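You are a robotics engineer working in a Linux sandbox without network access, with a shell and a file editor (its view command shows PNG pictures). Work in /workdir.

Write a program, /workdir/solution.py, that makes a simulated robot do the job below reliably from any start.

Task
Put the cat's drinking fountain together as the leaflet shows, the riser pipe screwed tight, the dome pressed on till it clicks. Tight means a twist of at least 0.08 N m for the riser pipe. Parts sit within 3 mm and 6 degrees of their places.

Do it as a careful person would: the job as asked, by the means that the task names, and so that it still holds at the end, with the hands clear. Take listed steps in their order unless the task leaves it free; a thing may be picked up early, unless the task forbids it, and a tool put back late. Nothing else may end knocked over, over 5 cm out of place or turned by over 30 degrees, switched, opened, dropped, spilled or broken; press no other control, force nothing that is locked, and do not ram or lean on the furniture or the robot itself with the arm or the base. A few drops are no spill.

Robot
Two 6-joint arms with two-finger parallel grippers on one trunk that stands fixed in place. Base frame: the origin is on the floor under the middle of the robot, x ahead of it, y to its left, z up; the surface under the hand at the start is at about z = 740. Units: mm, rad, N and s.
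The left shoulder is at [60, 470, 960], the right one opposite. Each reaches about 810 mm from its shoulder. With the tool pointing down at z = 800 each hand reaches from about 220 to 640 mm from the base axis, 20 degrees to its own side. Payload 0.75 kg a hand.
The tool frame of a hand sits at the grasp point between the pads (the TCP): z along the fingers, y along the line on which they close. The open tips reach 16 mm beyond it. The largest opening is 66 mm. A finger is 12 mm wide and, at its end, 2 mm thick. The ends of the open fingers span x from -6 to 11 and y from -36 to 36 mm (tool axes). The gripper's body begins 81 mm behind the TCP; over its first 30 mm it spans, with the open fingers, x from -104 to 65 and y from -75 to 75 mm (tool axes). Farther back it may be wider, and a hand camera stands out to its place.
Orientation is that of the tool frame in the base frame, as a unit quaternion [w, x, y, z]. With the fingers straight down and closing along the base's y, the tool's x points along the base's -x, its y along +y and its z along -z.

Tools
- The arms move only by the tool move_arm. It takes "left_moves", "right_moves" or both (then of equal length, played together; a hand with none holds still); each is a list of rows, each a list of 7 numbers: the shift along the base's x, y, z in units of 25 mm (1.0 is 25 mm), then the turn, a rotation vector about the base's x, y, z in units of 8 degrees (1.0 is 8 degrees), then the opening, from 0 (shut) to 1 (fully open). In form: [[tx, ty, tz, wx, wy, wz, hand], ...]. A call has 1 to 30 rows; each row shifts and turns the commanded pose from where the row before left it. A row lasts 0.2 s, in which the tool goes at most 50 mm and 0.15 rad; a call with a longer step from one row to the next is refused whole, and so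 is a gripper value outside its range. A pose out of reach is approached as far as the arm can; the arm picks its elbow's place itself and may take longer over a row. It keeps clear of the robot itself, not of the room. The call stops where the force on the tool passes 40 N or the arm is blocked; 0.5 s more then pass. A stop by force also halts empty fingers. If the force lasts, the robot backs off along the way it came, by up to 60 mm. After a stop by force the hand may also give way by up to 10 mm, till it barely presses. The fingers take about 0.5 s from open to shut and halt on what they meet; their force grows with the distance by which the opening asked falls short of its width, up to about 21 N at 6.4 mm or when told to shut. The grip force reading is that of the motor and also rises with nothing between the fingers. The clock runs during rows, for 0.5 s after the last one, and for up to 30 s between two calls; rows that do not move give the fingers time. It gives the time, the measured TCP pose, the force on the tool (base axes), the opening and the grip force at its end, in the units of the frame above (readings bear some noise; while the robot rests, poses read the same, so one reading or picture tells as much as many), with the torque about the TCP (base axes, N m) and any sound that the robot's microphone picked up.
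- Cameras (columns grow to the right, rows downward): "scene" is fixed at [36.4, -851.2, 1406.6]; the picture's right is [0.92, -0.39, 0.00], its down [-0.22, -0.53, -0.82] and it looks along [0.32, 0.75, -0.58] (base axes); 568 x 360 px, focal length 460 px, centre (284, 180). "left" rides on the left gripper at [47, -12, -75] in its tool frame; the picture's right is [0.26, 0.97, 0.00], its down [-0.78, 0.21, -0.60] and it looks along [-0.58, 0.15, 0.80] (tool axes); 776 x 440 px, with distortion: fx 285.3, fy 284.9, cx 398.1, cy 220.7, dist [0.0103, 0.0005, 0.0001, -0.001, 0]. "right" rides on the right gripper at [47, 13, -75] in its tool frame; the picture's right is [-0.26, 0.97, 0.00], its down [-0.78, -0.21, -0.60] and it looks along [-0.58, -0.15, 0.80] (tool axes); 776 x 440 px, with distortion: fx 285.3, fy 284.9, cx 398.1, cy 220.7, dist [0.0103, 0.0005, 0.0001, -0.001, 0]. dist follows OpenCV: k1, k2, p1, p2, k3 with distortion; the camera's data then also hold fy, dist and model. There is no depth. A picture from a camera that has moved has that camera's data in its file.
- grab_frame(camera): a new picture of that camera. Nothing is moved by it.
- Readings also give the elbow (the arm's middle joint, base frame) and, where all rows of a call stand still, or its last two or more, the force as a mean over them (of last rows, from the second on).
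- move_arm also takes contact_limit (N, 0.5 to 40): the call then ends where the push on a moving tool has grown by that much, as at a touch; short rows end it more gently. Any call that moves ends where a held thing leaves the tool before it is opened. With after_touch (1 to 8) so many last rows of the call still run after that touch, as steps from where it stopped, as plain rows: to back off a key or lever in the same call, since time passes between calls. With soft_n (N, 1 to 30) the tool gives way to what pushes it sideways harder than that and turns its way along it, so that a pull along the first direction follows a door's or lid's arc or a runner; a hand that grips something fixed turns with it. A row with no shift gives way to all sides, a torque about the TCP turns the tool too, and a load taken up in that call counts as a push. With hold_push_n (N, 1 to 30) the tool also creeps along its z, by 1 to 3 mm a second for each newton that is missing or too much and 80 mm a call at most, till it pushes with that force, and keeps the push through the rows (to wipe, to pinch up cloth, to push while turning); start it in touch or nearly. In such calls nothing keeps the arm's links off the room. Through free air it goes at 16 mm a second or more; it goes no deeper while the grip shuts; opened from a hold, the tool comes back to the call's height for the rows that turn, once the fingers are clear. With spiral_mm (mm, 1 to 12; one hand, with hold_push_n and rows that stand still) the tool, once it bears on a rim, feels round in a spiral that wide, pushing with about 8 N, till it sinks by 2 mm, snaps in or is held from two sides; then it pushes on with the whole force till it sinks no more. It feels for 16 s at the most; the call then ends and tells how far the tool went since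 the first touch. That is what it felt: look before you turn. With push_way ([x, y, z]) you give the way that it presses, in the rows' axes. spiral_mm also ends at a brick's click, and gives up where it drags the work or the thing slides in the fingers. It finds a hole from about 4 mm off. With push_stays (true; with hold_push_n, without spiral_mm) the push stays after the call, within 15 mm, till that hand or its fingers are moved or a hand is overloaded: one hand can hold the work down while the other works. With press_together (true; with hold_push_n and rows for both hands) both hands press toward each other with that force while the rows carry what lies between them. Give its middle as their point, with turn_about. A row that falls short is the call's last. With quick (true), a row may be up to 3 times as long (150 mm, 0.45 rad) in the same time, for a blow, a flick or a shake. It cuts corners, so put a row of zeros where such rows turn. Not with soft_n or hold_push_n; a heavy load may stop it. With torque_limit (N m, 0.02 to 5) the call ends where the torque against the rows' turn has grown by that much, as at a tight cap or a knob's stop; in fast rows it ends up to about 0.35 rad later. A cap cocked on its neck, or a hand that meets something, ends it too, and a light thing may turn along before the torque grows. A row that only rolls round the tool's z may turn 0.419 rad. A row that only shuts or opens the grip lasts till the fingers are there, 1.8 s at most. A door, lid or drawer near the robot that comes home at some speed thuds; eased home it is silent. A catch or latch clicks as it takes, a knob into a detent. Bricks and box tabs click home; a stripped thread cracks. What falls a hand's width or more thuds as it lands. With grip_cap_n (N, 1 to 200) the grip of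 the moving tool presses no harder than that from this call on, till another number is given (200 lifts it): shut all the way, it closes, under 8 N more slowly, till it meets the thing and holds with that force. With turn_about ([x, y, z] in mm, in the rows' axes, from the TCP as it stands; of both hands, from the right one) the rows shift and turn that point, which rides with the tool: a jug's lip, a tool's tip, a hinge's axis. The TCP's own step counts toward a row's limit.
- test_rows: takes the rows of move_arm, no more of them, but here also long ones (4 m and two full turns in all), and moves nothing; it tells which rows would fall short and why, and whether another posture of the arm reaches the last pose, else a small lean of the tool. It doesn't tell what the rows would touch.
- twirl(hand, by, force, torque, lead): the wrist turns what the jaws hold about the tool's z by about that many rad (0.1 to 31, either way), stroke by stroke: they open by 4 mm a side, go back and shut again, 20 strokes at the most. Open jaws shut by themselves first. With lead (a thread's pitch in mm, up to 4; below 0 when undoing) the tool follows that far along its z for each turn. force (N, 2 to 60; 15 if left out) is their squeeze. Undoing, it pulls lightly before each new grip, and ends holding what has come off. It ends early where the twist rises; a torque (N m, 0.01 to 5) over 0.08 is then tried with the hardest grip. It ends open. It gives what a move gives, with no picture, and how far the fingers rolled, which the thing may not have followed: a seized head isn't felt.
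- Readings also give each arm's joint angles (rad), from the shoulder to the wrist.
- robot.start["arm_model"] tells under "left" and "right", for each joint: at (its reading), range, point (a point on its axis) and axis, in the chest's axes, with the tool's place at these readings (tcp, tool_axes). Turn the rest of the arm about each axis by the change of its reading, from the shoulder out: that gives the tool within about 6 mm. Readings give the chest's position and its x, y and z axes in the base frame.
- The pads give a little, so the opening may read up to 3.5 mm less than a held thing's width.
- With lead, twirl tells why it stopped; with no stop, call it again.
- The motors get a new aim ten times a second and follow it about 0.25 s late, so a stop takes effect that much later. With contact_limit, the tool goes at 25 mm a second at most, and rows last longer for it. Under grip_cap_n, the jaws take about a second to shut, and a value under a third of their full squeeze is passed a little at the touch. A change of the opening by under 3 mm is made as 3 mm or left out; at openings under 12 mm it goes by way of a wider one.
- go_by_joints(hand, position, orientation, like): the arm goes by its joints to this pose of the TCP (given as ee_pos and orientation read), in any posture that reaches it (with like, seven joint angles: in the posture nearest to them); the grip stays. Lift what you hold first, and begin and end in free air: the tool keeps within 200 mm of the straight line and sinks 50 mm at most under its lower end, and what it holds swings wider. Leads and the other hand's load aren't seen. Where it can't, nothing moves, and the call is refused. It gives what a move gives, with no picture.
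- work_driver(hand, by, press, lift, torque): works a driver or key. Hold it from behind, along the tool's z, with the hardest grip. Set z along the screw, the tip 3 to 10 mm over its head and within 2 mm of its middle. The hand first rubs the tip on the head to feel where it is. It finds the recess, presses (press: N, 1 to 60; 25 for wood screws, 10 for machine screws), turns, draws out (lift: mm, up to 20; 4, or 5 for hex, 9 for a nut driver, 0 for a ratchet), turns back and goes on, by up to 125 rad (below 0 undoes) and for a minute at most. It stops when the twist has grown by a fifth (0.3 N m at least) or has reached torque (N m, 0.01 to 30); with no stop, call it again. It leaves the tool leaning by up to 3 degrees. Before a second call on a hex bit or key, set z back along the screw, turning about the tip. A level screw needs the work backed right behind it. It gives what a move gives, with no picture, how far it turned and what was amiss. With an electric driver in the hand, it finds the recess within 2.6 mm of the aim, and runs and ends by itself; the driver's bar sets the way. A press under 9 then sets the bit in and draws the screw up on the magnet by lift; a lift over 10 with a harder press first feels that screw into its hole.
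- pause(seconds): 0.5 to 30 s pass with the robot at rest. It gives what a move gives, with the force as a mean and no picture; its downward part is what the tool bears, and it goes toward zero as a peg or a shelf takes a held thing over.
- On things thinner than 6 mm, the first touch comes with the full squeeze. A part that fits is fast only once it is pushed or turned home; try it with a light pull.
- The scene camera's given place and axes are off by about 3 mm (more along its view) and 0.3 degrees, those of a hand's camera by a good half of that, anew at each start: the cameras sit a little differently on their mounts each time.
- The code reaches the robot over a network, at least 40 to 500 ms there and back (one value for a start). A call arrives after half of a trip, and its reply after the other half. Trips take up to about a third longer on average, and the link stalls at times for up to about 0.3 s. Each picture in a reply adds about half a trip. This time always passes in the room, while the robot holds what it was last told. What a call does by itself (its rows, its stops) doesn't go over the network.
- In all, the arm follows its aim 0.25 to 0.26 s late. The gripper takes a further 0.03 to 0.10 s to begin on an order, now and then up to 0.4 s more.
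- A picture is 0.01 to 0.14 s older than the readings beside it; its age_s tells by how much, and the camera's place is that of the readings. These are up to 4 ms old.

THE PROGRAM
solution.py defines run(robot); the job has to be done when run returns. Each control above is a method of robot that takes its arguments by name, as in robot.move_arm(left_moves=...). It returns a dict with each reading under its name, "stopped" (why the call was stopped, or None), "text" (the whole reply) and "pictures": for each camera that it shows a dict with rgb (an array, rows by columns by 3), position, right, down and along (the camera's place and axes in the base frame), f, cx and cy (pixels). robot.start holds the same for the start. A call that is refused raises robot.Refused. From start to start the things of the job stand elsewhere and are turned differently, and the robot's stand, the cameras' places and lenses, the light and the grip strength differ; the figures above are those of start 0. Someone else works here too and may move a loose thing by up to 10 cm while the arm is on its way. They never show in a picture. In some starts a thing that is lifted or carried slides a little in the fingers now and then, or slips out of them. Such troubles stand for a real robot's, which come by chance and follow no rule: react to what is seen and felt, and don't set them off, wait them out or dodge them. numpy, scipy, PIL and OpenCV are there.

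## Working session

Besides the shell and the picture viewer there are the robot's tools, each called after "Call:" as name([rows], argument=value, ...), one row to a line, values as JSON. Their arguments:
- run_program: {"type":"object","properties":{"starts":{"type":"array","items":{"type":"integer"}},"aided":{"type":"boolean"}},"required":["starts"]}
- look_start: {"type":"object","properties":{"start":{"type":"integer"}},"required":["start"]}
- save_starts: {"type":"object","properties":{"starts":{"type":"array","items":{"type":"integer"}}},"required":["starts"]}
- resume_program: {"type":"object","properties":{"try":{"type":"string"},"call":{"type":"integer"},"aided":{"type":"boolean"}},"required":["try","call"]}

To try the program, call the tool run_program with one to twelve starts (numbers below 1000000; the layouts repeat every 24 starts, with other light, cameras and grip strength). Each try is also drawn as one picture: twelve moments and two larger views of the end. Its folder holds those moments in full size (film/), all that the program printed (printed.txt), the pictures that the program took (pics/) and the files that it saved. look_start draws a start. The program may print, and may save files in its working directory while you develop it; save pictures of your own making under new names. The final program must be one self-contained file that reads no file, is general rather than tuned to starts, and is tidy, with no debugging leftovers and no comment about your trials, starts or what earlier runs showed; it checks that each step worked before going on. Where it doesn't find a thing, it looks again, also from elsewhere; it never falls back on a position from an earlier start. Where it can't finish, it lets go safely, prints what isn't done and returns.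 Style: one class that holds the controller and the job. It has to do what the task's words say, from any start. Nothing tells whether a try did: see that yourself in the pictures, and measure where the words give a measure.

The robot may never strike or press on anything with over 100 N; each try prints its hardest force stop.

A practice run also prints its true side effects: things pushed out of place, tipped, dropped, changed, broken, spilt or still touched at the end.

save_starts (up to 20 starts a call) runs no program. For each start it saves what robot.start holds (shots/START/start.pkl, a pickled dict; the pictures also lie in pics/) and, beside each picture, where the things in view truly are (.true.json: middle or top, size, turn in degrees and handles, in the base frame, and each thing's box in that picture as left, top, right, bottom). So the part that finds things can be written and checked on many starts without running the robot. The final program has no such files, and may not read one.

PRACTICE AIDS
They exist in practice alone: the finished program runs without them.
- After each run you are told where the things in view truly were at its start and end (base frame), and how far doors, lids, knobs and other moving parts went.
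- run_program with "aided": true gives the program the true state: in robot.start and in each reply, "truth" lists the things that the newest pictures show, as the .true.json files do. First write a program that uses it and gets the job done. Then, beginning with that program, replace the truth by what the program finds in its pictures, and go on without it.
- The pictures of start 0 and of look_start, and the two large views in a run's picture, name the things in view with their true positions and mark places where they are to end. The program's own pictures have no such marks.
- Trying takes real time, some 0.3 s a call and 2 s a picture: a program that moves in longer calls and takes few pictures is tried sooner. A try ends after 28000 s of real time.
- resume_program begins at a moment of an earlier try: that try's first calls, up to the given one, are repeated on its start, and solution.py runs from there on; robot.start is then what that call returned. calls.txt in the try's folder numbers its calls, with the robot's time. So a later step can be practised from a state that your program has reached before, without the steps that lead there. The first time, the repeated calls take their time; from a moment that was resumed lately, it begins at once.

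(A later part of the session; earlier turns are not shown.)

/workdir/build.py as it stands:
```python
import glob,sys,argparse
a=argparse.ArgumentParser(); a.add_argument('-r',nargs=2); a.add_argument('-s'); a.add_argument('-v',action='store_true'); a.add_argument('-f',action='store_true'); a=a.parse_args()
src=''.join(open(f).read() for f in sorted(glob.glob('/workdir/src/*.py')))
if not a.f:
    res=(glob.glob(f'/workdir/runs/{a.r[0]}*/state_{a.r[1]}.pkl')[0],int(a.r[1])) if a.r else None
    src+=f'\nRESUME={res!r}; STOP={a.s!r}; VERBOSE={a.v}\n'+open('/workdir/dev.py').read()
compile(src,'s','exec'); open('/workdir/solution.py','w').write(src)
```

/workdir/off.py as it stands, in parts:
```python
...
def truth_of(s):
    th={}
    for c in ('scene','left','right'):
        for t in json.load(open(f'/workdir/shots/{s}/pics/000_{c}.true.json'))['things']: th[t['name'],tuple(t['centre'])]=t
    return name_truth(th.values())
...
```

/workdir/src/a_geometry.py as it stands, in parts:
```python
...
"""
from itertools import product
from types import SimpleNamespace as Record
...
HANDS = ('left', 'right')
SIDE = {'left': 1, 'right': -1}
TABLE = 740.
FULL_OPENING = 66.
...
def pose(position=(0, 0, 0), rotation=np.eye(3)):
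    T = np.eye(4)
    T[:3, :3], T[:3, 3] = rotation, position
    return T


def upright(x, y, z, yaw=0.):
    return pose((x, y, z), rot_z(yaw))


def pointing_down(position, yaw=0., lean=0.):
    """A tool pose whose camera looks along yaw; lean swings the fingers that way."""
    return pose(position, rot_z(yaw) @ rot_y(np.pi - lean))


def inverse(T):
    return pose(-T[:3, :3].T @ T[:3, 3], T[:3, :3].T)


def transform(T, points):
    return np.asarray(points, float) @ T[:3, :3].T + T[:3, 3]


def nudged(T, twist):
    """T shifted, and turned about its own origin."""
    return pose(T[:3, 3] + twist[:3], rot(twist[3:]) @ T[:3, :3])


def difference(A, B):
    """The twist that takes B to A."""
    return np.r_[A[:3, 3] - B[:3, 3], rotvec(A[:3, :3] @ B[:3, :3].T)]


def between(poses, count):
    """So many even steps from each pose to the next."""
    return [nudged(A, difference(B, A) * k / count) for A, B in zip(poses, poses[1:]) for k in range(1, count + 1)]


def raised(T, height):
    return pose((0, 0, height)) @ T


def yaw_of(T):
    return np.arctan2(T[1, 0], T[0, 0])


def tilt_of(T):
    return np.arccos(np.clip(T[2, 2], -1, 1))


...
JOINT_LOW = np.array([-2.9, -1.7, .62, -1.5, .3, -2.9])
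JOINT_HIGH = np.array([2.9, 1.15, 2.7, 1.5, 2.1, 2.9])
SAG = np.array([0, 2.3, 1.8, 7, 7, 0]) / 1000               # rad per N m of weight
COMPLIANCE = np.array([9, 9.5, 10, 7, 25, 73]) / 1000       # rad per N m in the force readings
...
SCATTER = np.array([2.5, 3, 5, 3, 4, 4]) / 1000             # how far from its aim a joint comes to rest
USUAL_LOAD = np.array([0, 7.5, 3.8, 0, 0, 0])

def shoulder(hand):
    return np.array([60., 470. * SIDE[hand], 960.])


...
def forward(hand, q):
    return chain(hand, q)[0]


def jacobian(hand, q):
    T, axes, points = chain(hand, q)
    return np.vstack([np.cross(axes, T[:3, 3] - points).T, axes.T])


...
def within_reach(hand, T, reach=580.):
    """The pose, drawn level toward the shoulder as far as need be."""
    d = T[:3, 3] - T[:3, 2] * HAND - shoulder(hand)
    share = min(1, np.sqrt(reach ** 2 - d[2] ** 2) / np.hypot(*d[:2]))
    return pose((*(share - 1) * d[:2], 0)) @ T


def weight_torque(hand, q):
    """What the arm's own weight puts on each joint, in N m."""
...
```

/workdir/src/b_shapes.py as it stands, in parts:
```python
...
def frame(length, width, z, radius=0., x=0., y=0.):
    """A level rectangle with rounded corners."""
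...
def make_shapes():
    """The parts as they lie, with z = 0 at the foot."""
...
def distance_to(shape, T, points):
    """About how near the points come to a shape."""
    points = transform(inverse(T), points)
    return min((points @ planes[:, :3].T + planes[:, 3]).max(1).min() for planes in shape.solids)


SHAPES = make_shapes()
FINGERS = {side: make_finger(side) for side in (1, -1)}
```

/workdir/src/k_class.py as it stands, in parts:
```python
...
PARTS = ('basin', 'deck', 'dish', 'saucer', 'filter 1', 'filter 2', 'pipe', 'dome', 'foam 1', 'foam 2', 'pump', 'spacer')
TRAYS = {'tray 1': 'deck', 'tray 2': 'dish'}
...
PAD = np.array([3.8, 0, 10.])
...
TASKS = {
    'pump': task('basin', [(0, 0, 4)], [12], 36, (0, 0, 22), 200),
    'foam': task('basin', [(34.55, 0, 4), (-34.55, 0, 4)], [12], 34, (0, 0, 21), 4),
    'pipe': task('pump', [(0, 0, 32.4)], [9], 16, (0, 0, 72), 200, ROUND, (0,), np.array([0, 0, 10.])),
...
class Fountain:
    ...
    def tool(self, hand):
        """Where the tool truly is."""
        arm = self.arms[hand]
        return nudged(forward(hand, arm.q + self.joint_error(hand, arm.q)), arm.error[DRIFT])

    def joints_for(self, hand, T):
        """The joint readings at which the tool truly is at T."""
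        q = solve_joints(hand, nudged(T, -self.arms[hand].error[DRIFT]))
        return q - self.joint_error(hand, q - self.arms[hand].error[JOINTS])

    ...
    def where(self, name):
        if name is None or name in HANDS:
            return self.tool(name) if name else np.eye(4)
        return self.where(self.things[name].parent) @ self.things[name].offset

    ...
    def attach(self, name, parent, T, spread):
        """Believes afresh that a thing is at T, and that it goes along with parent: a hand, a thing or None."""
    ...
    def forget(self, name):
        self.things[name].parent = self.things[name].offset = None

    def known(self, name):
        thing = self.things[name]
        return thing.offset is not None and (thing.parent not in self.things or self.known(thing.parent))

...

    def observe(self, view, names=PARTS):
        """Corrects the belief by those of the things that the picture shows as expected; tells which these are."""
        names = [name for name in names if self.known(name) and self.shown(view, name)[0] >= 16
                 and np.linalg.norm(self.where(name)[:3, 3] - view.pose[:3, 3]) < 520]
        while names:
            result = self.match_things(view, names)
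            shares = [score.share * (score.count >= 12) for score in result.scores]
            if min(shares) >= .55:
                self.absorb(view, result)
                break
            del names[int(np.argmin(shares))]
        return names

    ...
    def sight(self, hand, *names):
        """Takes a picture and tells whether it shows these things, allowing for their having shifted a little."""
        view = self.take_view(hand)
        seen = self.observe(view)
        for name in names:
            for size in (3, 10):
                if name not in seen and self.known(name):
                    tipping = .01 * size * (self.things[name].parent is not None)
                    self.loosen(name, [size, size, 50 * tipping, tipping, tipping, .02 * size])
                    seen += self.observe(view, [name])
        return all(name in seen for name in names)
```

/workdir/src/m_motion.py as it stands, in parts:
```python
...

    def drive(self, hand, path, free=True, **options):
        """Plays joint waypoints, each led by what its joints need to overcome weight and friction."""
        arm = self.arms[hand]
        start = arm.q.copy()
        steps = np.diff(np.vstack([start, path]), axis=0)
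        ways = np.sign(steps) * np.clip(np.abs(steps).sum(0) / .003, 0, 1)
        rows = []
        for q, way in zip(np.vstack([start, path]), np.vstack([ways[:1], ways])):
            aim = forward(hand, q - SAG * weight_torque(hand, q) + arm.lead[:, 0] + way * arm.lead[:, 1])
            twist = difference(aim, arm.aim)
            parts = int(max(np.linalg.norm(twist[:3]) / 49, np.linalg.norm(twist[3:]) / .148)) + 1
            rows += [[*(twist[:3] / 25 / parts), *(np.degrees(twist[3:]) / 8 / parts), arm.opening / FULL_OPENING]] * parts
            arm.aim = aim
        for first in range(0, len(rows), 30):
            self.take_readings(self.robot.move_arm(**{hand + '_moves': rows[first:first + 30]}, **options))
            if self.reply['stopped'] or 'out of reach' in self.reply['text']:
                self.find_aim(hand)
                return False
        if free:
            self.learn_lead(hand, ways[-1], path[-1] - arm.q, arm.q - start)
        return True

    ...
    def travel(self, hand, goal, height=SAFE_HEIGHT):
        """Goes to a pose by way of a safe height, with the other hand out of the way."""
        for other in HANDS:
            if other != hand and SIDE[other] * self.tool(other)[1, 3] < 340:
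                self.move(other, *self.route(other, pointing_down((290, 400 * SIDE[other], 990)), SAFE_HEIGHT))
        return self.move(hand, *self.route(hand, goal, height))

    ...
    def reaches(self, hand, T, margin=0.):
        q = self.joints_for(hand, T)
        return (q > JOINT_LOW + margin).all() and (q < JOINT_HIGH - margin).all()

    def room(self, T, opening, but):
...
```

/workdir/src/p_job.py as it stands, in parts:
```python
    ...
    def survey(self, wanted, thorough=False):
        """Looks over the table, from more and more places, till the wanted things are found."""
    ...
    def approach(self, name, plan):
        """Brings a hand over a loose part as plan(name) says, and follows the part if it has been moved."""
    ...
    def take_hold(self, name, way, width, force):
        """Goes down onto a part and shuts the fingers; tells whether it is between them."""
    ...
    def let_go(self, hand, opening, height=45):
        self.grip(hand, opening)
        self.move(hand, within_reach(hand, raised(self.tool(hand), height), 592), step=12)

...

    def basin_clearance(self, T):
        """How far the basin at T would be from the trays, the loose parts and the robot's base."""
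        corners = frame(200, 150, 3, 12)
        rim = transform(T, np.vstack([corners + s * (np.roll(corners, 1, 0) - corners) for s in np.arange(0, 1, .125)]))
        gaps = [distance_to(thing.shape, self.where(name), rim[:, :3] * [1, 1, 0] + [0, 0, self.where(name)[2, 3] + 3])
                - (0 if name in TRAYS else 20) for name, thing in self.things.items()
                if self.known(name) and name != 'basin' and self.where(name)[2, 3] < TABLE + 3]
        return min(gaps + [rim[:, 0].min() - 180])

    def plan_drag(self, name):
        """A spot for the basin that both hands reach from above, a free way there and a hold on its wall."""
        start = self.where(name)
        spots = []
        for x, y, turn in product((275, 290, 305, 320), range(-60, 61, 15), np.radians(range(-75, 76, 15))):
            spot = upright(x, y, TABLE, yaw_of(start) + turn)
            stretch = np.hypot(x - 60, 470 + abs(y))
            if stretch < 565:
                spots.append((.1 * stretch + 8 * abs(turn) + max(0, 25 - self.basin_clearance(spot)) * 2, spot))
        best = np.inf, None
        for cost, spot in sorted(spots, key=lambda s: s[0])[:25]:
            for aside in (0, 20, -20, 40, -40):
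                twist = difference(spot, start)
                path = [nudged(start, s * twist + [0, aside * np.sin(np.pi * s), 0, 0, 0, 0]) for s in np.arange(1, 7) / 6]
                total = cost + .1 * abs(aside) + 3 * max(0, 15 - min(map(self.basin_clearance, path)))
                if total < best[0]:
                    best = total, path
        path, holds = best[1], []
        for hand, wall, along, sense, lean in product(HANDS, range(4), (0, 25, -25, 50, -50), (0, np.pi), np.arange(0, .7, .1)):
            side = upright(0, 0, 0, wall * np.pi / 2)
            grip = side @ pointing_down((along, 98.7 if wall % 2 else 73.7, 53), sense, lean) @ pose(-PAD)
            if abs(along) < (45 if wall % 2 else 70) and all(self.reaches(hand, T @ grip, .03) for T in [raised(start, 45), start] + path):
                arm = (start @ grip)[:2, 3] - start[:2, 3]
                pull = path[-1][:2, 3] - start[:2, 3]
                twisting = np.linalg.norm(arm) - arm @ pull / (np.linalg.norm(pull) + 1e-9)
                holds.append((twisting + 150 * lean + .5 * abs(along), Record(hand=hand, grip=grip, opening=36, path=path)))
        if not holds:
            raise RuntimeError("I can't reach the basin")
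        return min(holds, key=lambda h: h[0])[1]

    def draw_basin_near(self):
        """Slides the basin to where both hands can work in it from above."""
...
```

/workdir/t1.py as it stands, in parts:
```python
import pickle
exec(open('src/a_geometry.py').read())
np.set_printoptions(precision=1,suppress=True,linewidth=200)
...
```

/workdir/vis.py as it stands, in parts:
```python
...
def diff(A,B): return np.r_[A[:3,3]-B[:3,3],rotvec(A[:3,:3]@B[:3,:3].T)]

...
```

Call:
run_program(starts=[0], aided=true)

```text
start 0: the program ran to its end; ended at 10 s after 86 calls; force stops 0; side effects: none; picture: runs/015_start0/film.png
truly, at the start (base frame, mm): fountain basin middle [585.0, -87.0, 771.0], turned 80.0 degrees; water pump middle [485.0, 124.0, 764.0], turned -82.0 degrees; foam block middle [426.0, 218.0, 759.0], turned 63.0 degrees; foam block middle [417.0, 107.0, 759.0], turned -84.0 degrees; filter deck middle [603.0, 207.0, 752.0], turned -90.0 degrees; carbon filter middle [452.0, 300.0, 751.0], turned -93.0 degrees; carbon filter middle [273.0, 160.0, 747.0], turned 143.0 degrees; drinking dish middle [600.0, -373.0, 757.0], turned -90.0 degrees; spacer middle [325.0, -378.0, 751.0], turned 77.0 degrees; cascade saucer middle [448.0, -301.0, 753.0], turned -90.0 degrees; riser pipe middle [423.0, -395.0, 791.0], turned -90.0 degrees; bubbler dome middle [445.0, -465.0, 755.0], turned -90.0 degrees; dish tray middle [535.0, -373.0, 749.0], turned -90.0 degrees; filter tray middle [535.0, 207.0, 745.0], turned -90.0 degrees
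truly, at the end (base frame, mm): fountain basin middle [585.0, -87.0, 771.0], turned 80.0 degrees; water pump middle [485.0, 124.0, 764.0], turned -82.0 degrees; foam block middle [426.0, 218.0, 759.0], turned 63.0 degrees; foam block middle [417.0, 107.0, 759.0], turned -84.0 degrees; filter deck middle [603.0, 207.0, 752.0], turned -90.0 degrees; carbon filter middle [452.0, 300.0, 751.0], turned -93.0 degrees; carbon filter middle [273.0, 160.0, 747.0], turned 143.0 degrees; drinking dish middle [600.0, -373.0, 757.0], turned -90.0 degrees; spacer middle [325.0, -378.0, 751.0], turned 77.0 degrees; cascade saucer middle [448.0, -301.0, 753.0], turned -90.0 degrees; riser pipe middle [423.0, -395.0, 791.0], turned -90.0 degrees; bubbler dome middle [445.0, -465.0, 755.0], turned -90.0 degrees; filter tray middle [535.0, 207.0, 745.0], turned -90.0 degrees; dish tray middle [535.0, -373.0, 749.0], turned -90.0 degrees
right hand would fall short: row 14, 15, 16, 17, 18, 19, 20, 21, 22, 23, 24, 25, 26, 27, 28 (row 14: the arm would meet the robot's body; short by 5.0 mm and 0.0 rad; no clear posture reaches the last pose from here)
-100 765 [(242, 'b'), (242, 'b'), (234, 'b'), (242, 'b'), (242, 'b'), (242, 'b'), (210, 'b')]
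-100 800 [(234, 'b'), (234, 'b'), (194, 'b'), (234, 'b'), (234, 'b'), (234, 'b'), (202, 'b')]
-100 870 [(0, '?'), (0, '?'), (0, '?'), (0, '?'), (0, '?'), (0, '?'), (0, '?')]
-100 930 [(0, '?'), (0, '?'), (0, '?'), (0, '?'), (0, '?'), (0, '?'), (0, '?')]
-40 765 [(242, 'b'), (242, 'b'), (234, 'b'), (242, 'b'), (242, 'b'), (242, 'b'), (210, 'b')]
-40 800 [(234, 'b'), (234, 'b'), (194, 'b'), (234, 'b'), (234, 'b'), (234, 'b'), (202, 'b')]
-40 870 [(0, '?'), (0, '?'), (0, '?'), (0, '?'), (0, '?'), (0, '?'), (0, '?')]
-40 930 [(0, '?'), (0, '?'), (0, '?'), (0, '?'), (0, '?'), (0, '?'), (0, '?')]
20 765 [(242, 'b'), (242, 'b'), (234, 'b'), (242, 'b'), (242, 'b'), (242, 'b'), (210, 'b')]
20 800 [(234, 'b'), (234, 'b'), (194, 'b'), (234, 'b'), (234, 'b'), (234, 'b'), (202, 'b')]
20 870 [(0, '?'), (0, '?'), (0, '?'), (0, '?'), (0, '?'), (0, '?'), (0, '?')]
20 930 [(0, '?'), (0, '?'), (0, '?'), (0, '?'), (0, '?'), (0, '?'), (0, '?')]
```

```bash
cd /workdir
python - <<'E'
p='src/m_motion.py'; s=open(p).read()
s=s.replace('''    def drive(self, hand, path, free=True, **options):
        """Plays joint waypoints, each led by what its joints need to overcome weight and friction."""''','''    def drive(self, hand, path, free=True, push=(0, 0, 0), **options):
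        """Plays joint waypoints, each led by what its joints need to overcome weight and friction and to push."""''')
s=s.replace('''        for q, way in zip(np.vstack([start, path]), np.vstack([ways[:1], ways])):
            aim = forward(hand, q - SAG * weight_torque(hand, q) + arm.lead[:, 0] + way * arm.lead[:, 1])
''','''        pushes = np.vstack([np.zeros(3), np.broadcast_to(push, (len(path), 3))]) / 1000
        for q, way, force in zip(np.vstack([start, path]), np.vstack([ways[:1], ways]), pushes):
            lead = arm.lead[:, 0] + way * arm.lead[:, 1] + COMPLIANCE * (force @ jacobian(hand, q)[:3])
            aim = forward(hand, q - SAG * weight_torque(hand, q) + lead)
''')
s=s.replace('''        q = self.joints_for(hand, T)
        return (q > JOINT_LOW + margin).all() and (q < JOINT_HIGH - margin).all()
''','''        """Whether the joints allow a pose and it keeps the hand off the robot's base."""
        q = self.joints_for(hand, T)
        corners = transform(forward(hand, q), HAND_CORNERS)
        return ((q > JOINT_LOW + margin).all() and (q < JOINT_HIGH - margin).all()
                and ((corners[:, 0] > BASE_FRONT + 8) | (corners[:, 2] > BASE_TOP)).all())
''')
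open(p,'w').write(s)
p='src/a_geometry.py'; s=open(p).read()
s=s.replace("USUAL_LOAD =","BASE_FRONT, BASE_TOP = 180., 835.\nHAND_CORNERS = np.array([(x, y * side, z) for side in (1, -1) for x, y, z in (\n    (-6, 36, 16), (11, 36, 16), (-30, 52, -25), (24, 52, -25), (-35, 59, -45), (28, 59, -45), (65, 35, -60))])\nUSUAL_LOAD =")
s=s.replace('''def between(poses, count):
    """So many even steps from each pose to the next."""
    return [nudged(A, difference(B, A) * k / count) for A, B in zip(poses, poses[1:]) for k in range(1, count + 1)]
''','''def between(A, B, step):
    """Poses from A on to B, at most a step apart."""
    twist = difference(B, A)
    count = int(np.linalg.norm(twist * [1, 1, 1, 100, 100, 100]) / step) + 1
    return [nudged(A, twist * k / count) for k in range(1, count + 1)]
''')
open(p,'w').write(s)

p='src/p_job.py'; s=open(p).read()
a=s.index("    def basin_clearance(")
s=s[:a]+'''    def basin_clearance(self, T):
        """How far the basin at T would be from the trays, the loose parts and the robot's base."""
        rim = transform(T, BASIN_RIM)
        gaps = [distance_to(thing.shape, self.where(name), rim) - (0 if name in TRAYS else 10)
                for name, thing in self.things.items()
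                if self.known(name) and name != 'basin' and self.where(name)[2, 3] < TABLE + 3]
        return min(gaps + [rim[:, 0].min() - BASE_FRONT])

    def strain(self, T):
        """By how much the arms would be overstretched, or cramped by their base, in fitting the parts to a basin at T."""
        reaches = [np.linalg.norm(T[:3, 3] + (0, 0, 370) - shoulder(hand)) for hand in HANDS]
        filters = [hand for hand in HANDS if SIDE[hand] * self.where('deck')[1, 3] > 0]
        reaches += [min(np.linalg.norm(transform(T, (x, y, 280)) - shoulder(hand)) for y in (90, -90) for hand in filters)
                    for x in (55, -55)]
        return max(max(reaches) - 575, 290 + 15 * abs(T[0, 0]) - T[0, 3])

    def plan_drag(self, name):
        """A spot for the basin, a free way there, and the hold on its wall that gets it farthest along that way."""
        start = self.where(name)
        spots = [upright(x, y, TABLE, yaw_of(start) + turn)
                 for x, y, turn in product(range(295, 350, 10), range(-50, 61, 10), np.arange(-4, 5) * .2)]
        spots = [(max(self.strain(T), -20) + 15 * abs(difference(T, start)[5]), T) for T in spots]
        spots = [(cost + 1.5 * max(0, 18 - self.basin_clearance(T)), T) for cost, T in sorted(spots, key=lambda s: s[0])[:250]]
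        routes = []
        for cost, spot in sorted(spots, key=lambda s: s[0])[:6]:
            for share, aside in product((.6, .9), (0, 20, -20, 40, -40)):
                via = nudged(start, share * difference(spot, start) + [0, aside, 0, 0, 0, 0])
                path = between(start, via, 20) + between(via, spot, 20)
                routes.append((cost + .1 * abs(aside) + 2 * max(0, 12 - min(map(self.basin_clearance, path[1:]))), path))
        path, holds = min(routes, key=lambda r: r[0])[1], []
        pull = path[-1][:2, 3] - start[:2, 3]
        pull /= np.linalg.norm(pull) + 1e-9
        for hand, wall, along, sense, lean in product(HANDS, range(4), (0, 20, -20, 40, -40), (0, np.pi), np.arange(0, .7, .1)):
            grip = upright(0, 0, 0, wall * np.pi / 2) @ pointing_down((along, 98.7 if wall % 2 else 73.7, 54), sense, lean) @ pose(-PAD)
            if self.reaches(hand, start @ grip, .05) and self.reaches(hand, raised(start @ grip, 45), .02):
                way = list(takewhile(lambda T: self.reaches(hand, T @ grip, .03), path))
                lever = (start @ grip)[:2, 3] - start[:2, 3]
                if way:
                    cost = (abs(lever[0] * pull[1] - lever[1] * pull[0]) + 15 * (lever @ pull < 0) + 60 * lean
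                            + .5 * np.linalg.norm(way[-1][:2, 3] - path[-1][:2, 3]) + 40 * (len(way) < min(3, len(path))))
                    holds.append((cost, Record(hand=hand, grip=grip, opening=36, path=way)))
        if not holds:
            raise RuntimeError("I can't reach the basin")
        return min(holds, key=lambda h: h[0])[1]

    def drag(self, way):
        """Slides the held basin along a way, pulling as hard as its friction takes."""
        hand, path = way.hand, way.path
        held = inverse(self.where('basin')) @ self.tool(hand)
        for pull in (6., 8.):
            poses = [self.tool(hand)] + [T @ held for T in path]
            poses = poses[:1] + [T for A, B in zip(poses, poses[1:]) for T in between(A, B, 10)]
            steps = np.diff([T[:3, 3] for T in poses], axis=0) * [1, 1, 0]
            pushes = pull * steps / (np.linalg.norm(steps, axis=1)[:, None] + 1e-9)
            if not self.drive(hand, [self.joints_for(hand, T) for T in poses[1:]], free=False, push=pushes):
                break
            path = path[-1:]
            if np.linalg.norm(difference(self.tool(hand), poses[-1])[:2]) < 7:
                break
        T = self.tool(hand) @ inverse(held)
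        self.attach('basin', None, upright(*T[:2, 3], TABLE, yaw_of(T)), [10, 10, .1, .002, .002, .15])

    def draw_basin_near(self):
        """Slides the basin to where both hands can work in it from above."""
        for tolerance in (0, 0, 5, 10, 15, 15):
            if self.strain(self.where('basin')) < tolerance:
                return
            way = self.approach('basin', self.plan_drag)
            hand = way.hand
            if self.take_hold('basin', way, 2.5, 200):
                self.drag(way)
            self.let_go(hand, 30)
            self.arms[hand].opening = FULL_OPENING
            self.travel(hand, within_reach(hand, pointing_down((*self.where('basin')[:2, 3], 900), -SIDE[hand], -.2)))
            if not self.sight(hand, 'basin'):
                self.forget('basin')
                if not self.survey(['basin']):
                    break
        raise RuntimeError("I can't draw the basin near")

'''
open(p,'w').write(s)
p='src/a_geometry.py'; s=open(p).read()
s=s.replace("import product","import product, takewhile"); open(p,'w').write(s)
p='src/b_shapes.py'; s=open(p).read()
s=s.replace("SHAPES = make_shapes()","BASIN_RIM = np.vstack([(1 - s) * frame(200, 150, 3, 12) + s * np.roll(frame(200, 150, 3, 12), 1, 0) for s in np.arange(10) / 10])\nSHAPES = make_shapes()"); open(p,'w').write(s)
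p='src/k_class.py'; s=open(p).read()
s=s.replace("[(0, 0, 4)], [12]","[(0, 0, 6)], [10]").replace("[(34.55, 0, 4), (-34.55, 0, 4)], [12]","[(34.55, 0, 6), (-34.55, 0, 6)], [10]")
s=s.replace("def observe(self, view, names=PARTS):","def observe(self, view, names=PARTS, wanted=()):")
s=s.replace('''            shares = [score.share * (score.count >= 12) for score in result.scores]
            if min(shares) >= .55:''','''            shares = [score.share * (score.count >= 12) - (.5 if name in wanted or name == 'basin' else .7)
                      for name, score in zip(names, result.scores)]
            if min(shares) >= 0:''')
s=s.replace('''                 and np.linalg.norm(self.where(name)[:3, 3] - view.pose[:3, 3]) < 520]''','''                 and (name in wanted or self.faces(view, name))]''')
s=s.replace('''    def observe(''','''    def faces(self, view, name):
        """Whether a thing is seen from near and steep enough to go by."""
        ray = view.pose[:3, 3] - self.where(name)[:3, 3]
        return np.linalg.norm(ray) < min(520, 2.2 * ray[2])

    def observe(''')
s=s.replace("seen = self.observe(view)\n","seen = self.observe(view, wanted=names)\n").replace("self.observe(view, [name])","self.observe(view, [name], names)")
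open(p,'w').write(s)
E
cat > t7.py <<'E'
from off import *
for s in range(int(sys.argv[1]),24,2):
    f=Fountain(Record(start=pickle.load(open(f'shots/{s}/start.pkl','rb')))); tr=truth_of(s)
    ts=[n for n in tr if n[:4]=='tray']
    if len(ts)==1: T=tr[ts[0]]; tr['tray 2']=pose((0,-580*np.sign(T[1,3]),0))@T
    for n,T in tr.items(): f.attach(n,None,T,[.5]*6)
    o=f'{s} '
    for k in range(3):
        t=time.time(); B=f.where('basin')
        if f.strain(B)<0: break
        w=f.plan_drag('basin'); E=w.path[-1]
        o+=f"| {B[:2,3].round()} {w.hand[0]} {w.grip[:2,3].round()} L{np.pi-tilt_of(w.grip):.1f} -> {E[:2,3].round()} {np.degrees(yaw_of(inverse(B)@E)):.0f} cl {min(f.basin_clearance(T) for T in w.path[1:] or w.path):.0f} {f.basin_clearance(E):.0f} st {f.strain(E):.0f} t{time.time()-t:.1f}"
        f.attach('basin',None,E,[.5]*6)
    print(o)
E
OMP_NUM_THREADS=1 python t7.py 0 & OMP_NUM_THREADS=1 python t7.py 1; wait
```

```text
1 | [538. -28.] r [ 99. -22.] L0.2 -> [342.  -2.] -0 cl 26 26 st -5 t0.7
3 | [580. -70.] r [-41. -74.] L0.3 -> [315.   0.] -11 cl -1 30 st -17 t0.9
5 | [550.  -3.] l [ -0. -74.] L0.4 -> [315.   0.] -11 cl 12 20 st -20 t0.5
7 | [506. -53.] r [ -4. -74.] L0.0 -> [315.   0.] 11 cl -1 16 st -19 t0.7
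9 | [530. -67.] r [-24. -74.] L0.0 -> [320. -40.] 0 cl 12 13 st 22 t0.8| [320. -40.] l [-99.  -4.] L0.0 -> [315.   0.] 0 cl 16 17 st -18 t0.9
11 | [555.  20.] r [-40.  74.] L0.4 -> [359.  22.] -0 cl 15 26 st 20 t0.4| [359.  22.] l [-99.  42.] L0.2 -> [315.   0.] -0 cl 20 20 st -16 t0.7
13 | [595.  98.] l [ 41. -74.] L0.3 -> [315.   0.] -0 cl 10 50 st -20 t0.7
15 | [522.  12.] l [99.  3.] L0.1 -> [345.   1.] 0 cl 50 50 st -4 t0.6
17 | [542. -70.] r [ 99. -24.] L0.0 -> [325.   0.] -23 cl 14 14 st -15 t0.9
19 | [531. -96.] r [-16. -74.] L0.0 -> [319. -57.] -0 cl 22 22 st 31 t0.6| [319. -57.] r [44. 74.] L0.0 -> [295. -30.] -0 cl 16 21 st -3 t0.6
21 | [568. 107.] l [99.  3.] L0.1 -> [315.   0.] 34 cl -1 15 st -17 t0.6
23 | [528.  27.] l [17. 74.] L0.1 -> [315.   0.] -11 cl 24 39 st -19 t0.6
0 | [585. -87.] r [ 2. 74.] L0.2 -> [324. -56.] 0 cl 17 23 st 32 t0.8| [324. -56.] r [-44. -74.] L0.0 -> [295. -30.] 0 cl 13 21 st -2 t0.8
2 | [604.  37.] l [99. 39.] L0.5 -> [344.   2.] -0 cl 21 40 st -4 t0.5
4 | [587. -96.] r [-99.  43.] L0.1 -> [351. -30.] 0 cl 12 12 st 22 t0.6| [351. -30.] l [-44.  74.] L0.0 -> [325.   0.] 0 cl 20 30 st -15 t0.5
6 | [482.  11.] l [-99.  -4.] L0.0 -> [341.   1.] 0 cl 24 31 st -6 t0.6
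8 | [561. -57.] r [99. 36.] L0.0 -> [364. -39.] -0 cl 9 22 st 37 t0.5| [364. -39.] l [ 99. -36.] L0.0 -> [325.   0.] -0 cl 14 14 st -15 t0.5
10 | [559. -69.] r [43. 74.] L0.1 -> [313. -25.] -22 cl 6 9 st 1 t0.5| [313. -25.] l [99. 44.] L0.0 -> [305. -10.] 0 cl 17 17 st -14 t0.4
12 | [590. -81.] r [ 18. -74.] L0.2 -> [331. -10.] 0 cl 10 21 st -4 t0.5
14 | [553. -74.] r [ 16. -74.] L0.0 -> [322. -41.] 11 cl 4 8 st 18 t0.6| [322. -41.] l [-99. -36.] L0.0 -> [315.   0.] 11 cl 18 26 st -18 t0.6
16 | [521.  12.] l [-22.  74.] L0.2 -> [315.   0.] 0 cl 24 46 st -20 t0.8
18 | [535.  17.] l [-21.  74.] L0.3 -> [315.   0.] -0 cl 18 26 st -20 t0.8
20 | [526. -66.] r [-36. -74.] L0.0 -> [320. -40.] -11 cl 5 5 st 22 t0.6| [320. -40.] l [-99. -36.] L0.0 -> [305.   0.] -0 cl 12 18 st -14 t0.4
22 | [552. -64.] r [-99.   4.] L0.0 -> [354. -57.] -9 cl 8 14 st 47 t0.6| [354. -57.] l [-99.  44.] L0.0 -> [315. -20.] -23 cl 11 15 st 3 t0.6| [315. -20.] l [-99.  44.] L0.0 -> [305.   0.] -46 cl 18 25 st -13 t0.5
```

```bash
cd /workdir; ls; wc -l src/*.py dev.py build.py off.py
```

```text
ba.py
ba2.py
base_ex.py
build.py
data.py
dev.py
dev1.py
kin.py
mo.py
mont.py
off.py
old
par.json
pics
runs
shapes.py
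shots
solution.py
src
start0
summ.py
summ.txt
t1.py
t2.py
t3.py
t4.py
t5.py
t6.py
t7.py
tr.pkl
util.py
vis.py
  174 src/a_geometry.py
  130 src/b_shapes.py
  242 src/c_vision.py
  280 src/k_class.py
  105 src/m_motion.py
  150 src/p_job.py
  136 src/q_parts.py
    7 src/z_run.py
   79 dev.py
    7 build.py
   29 off.py
 1339 total
```

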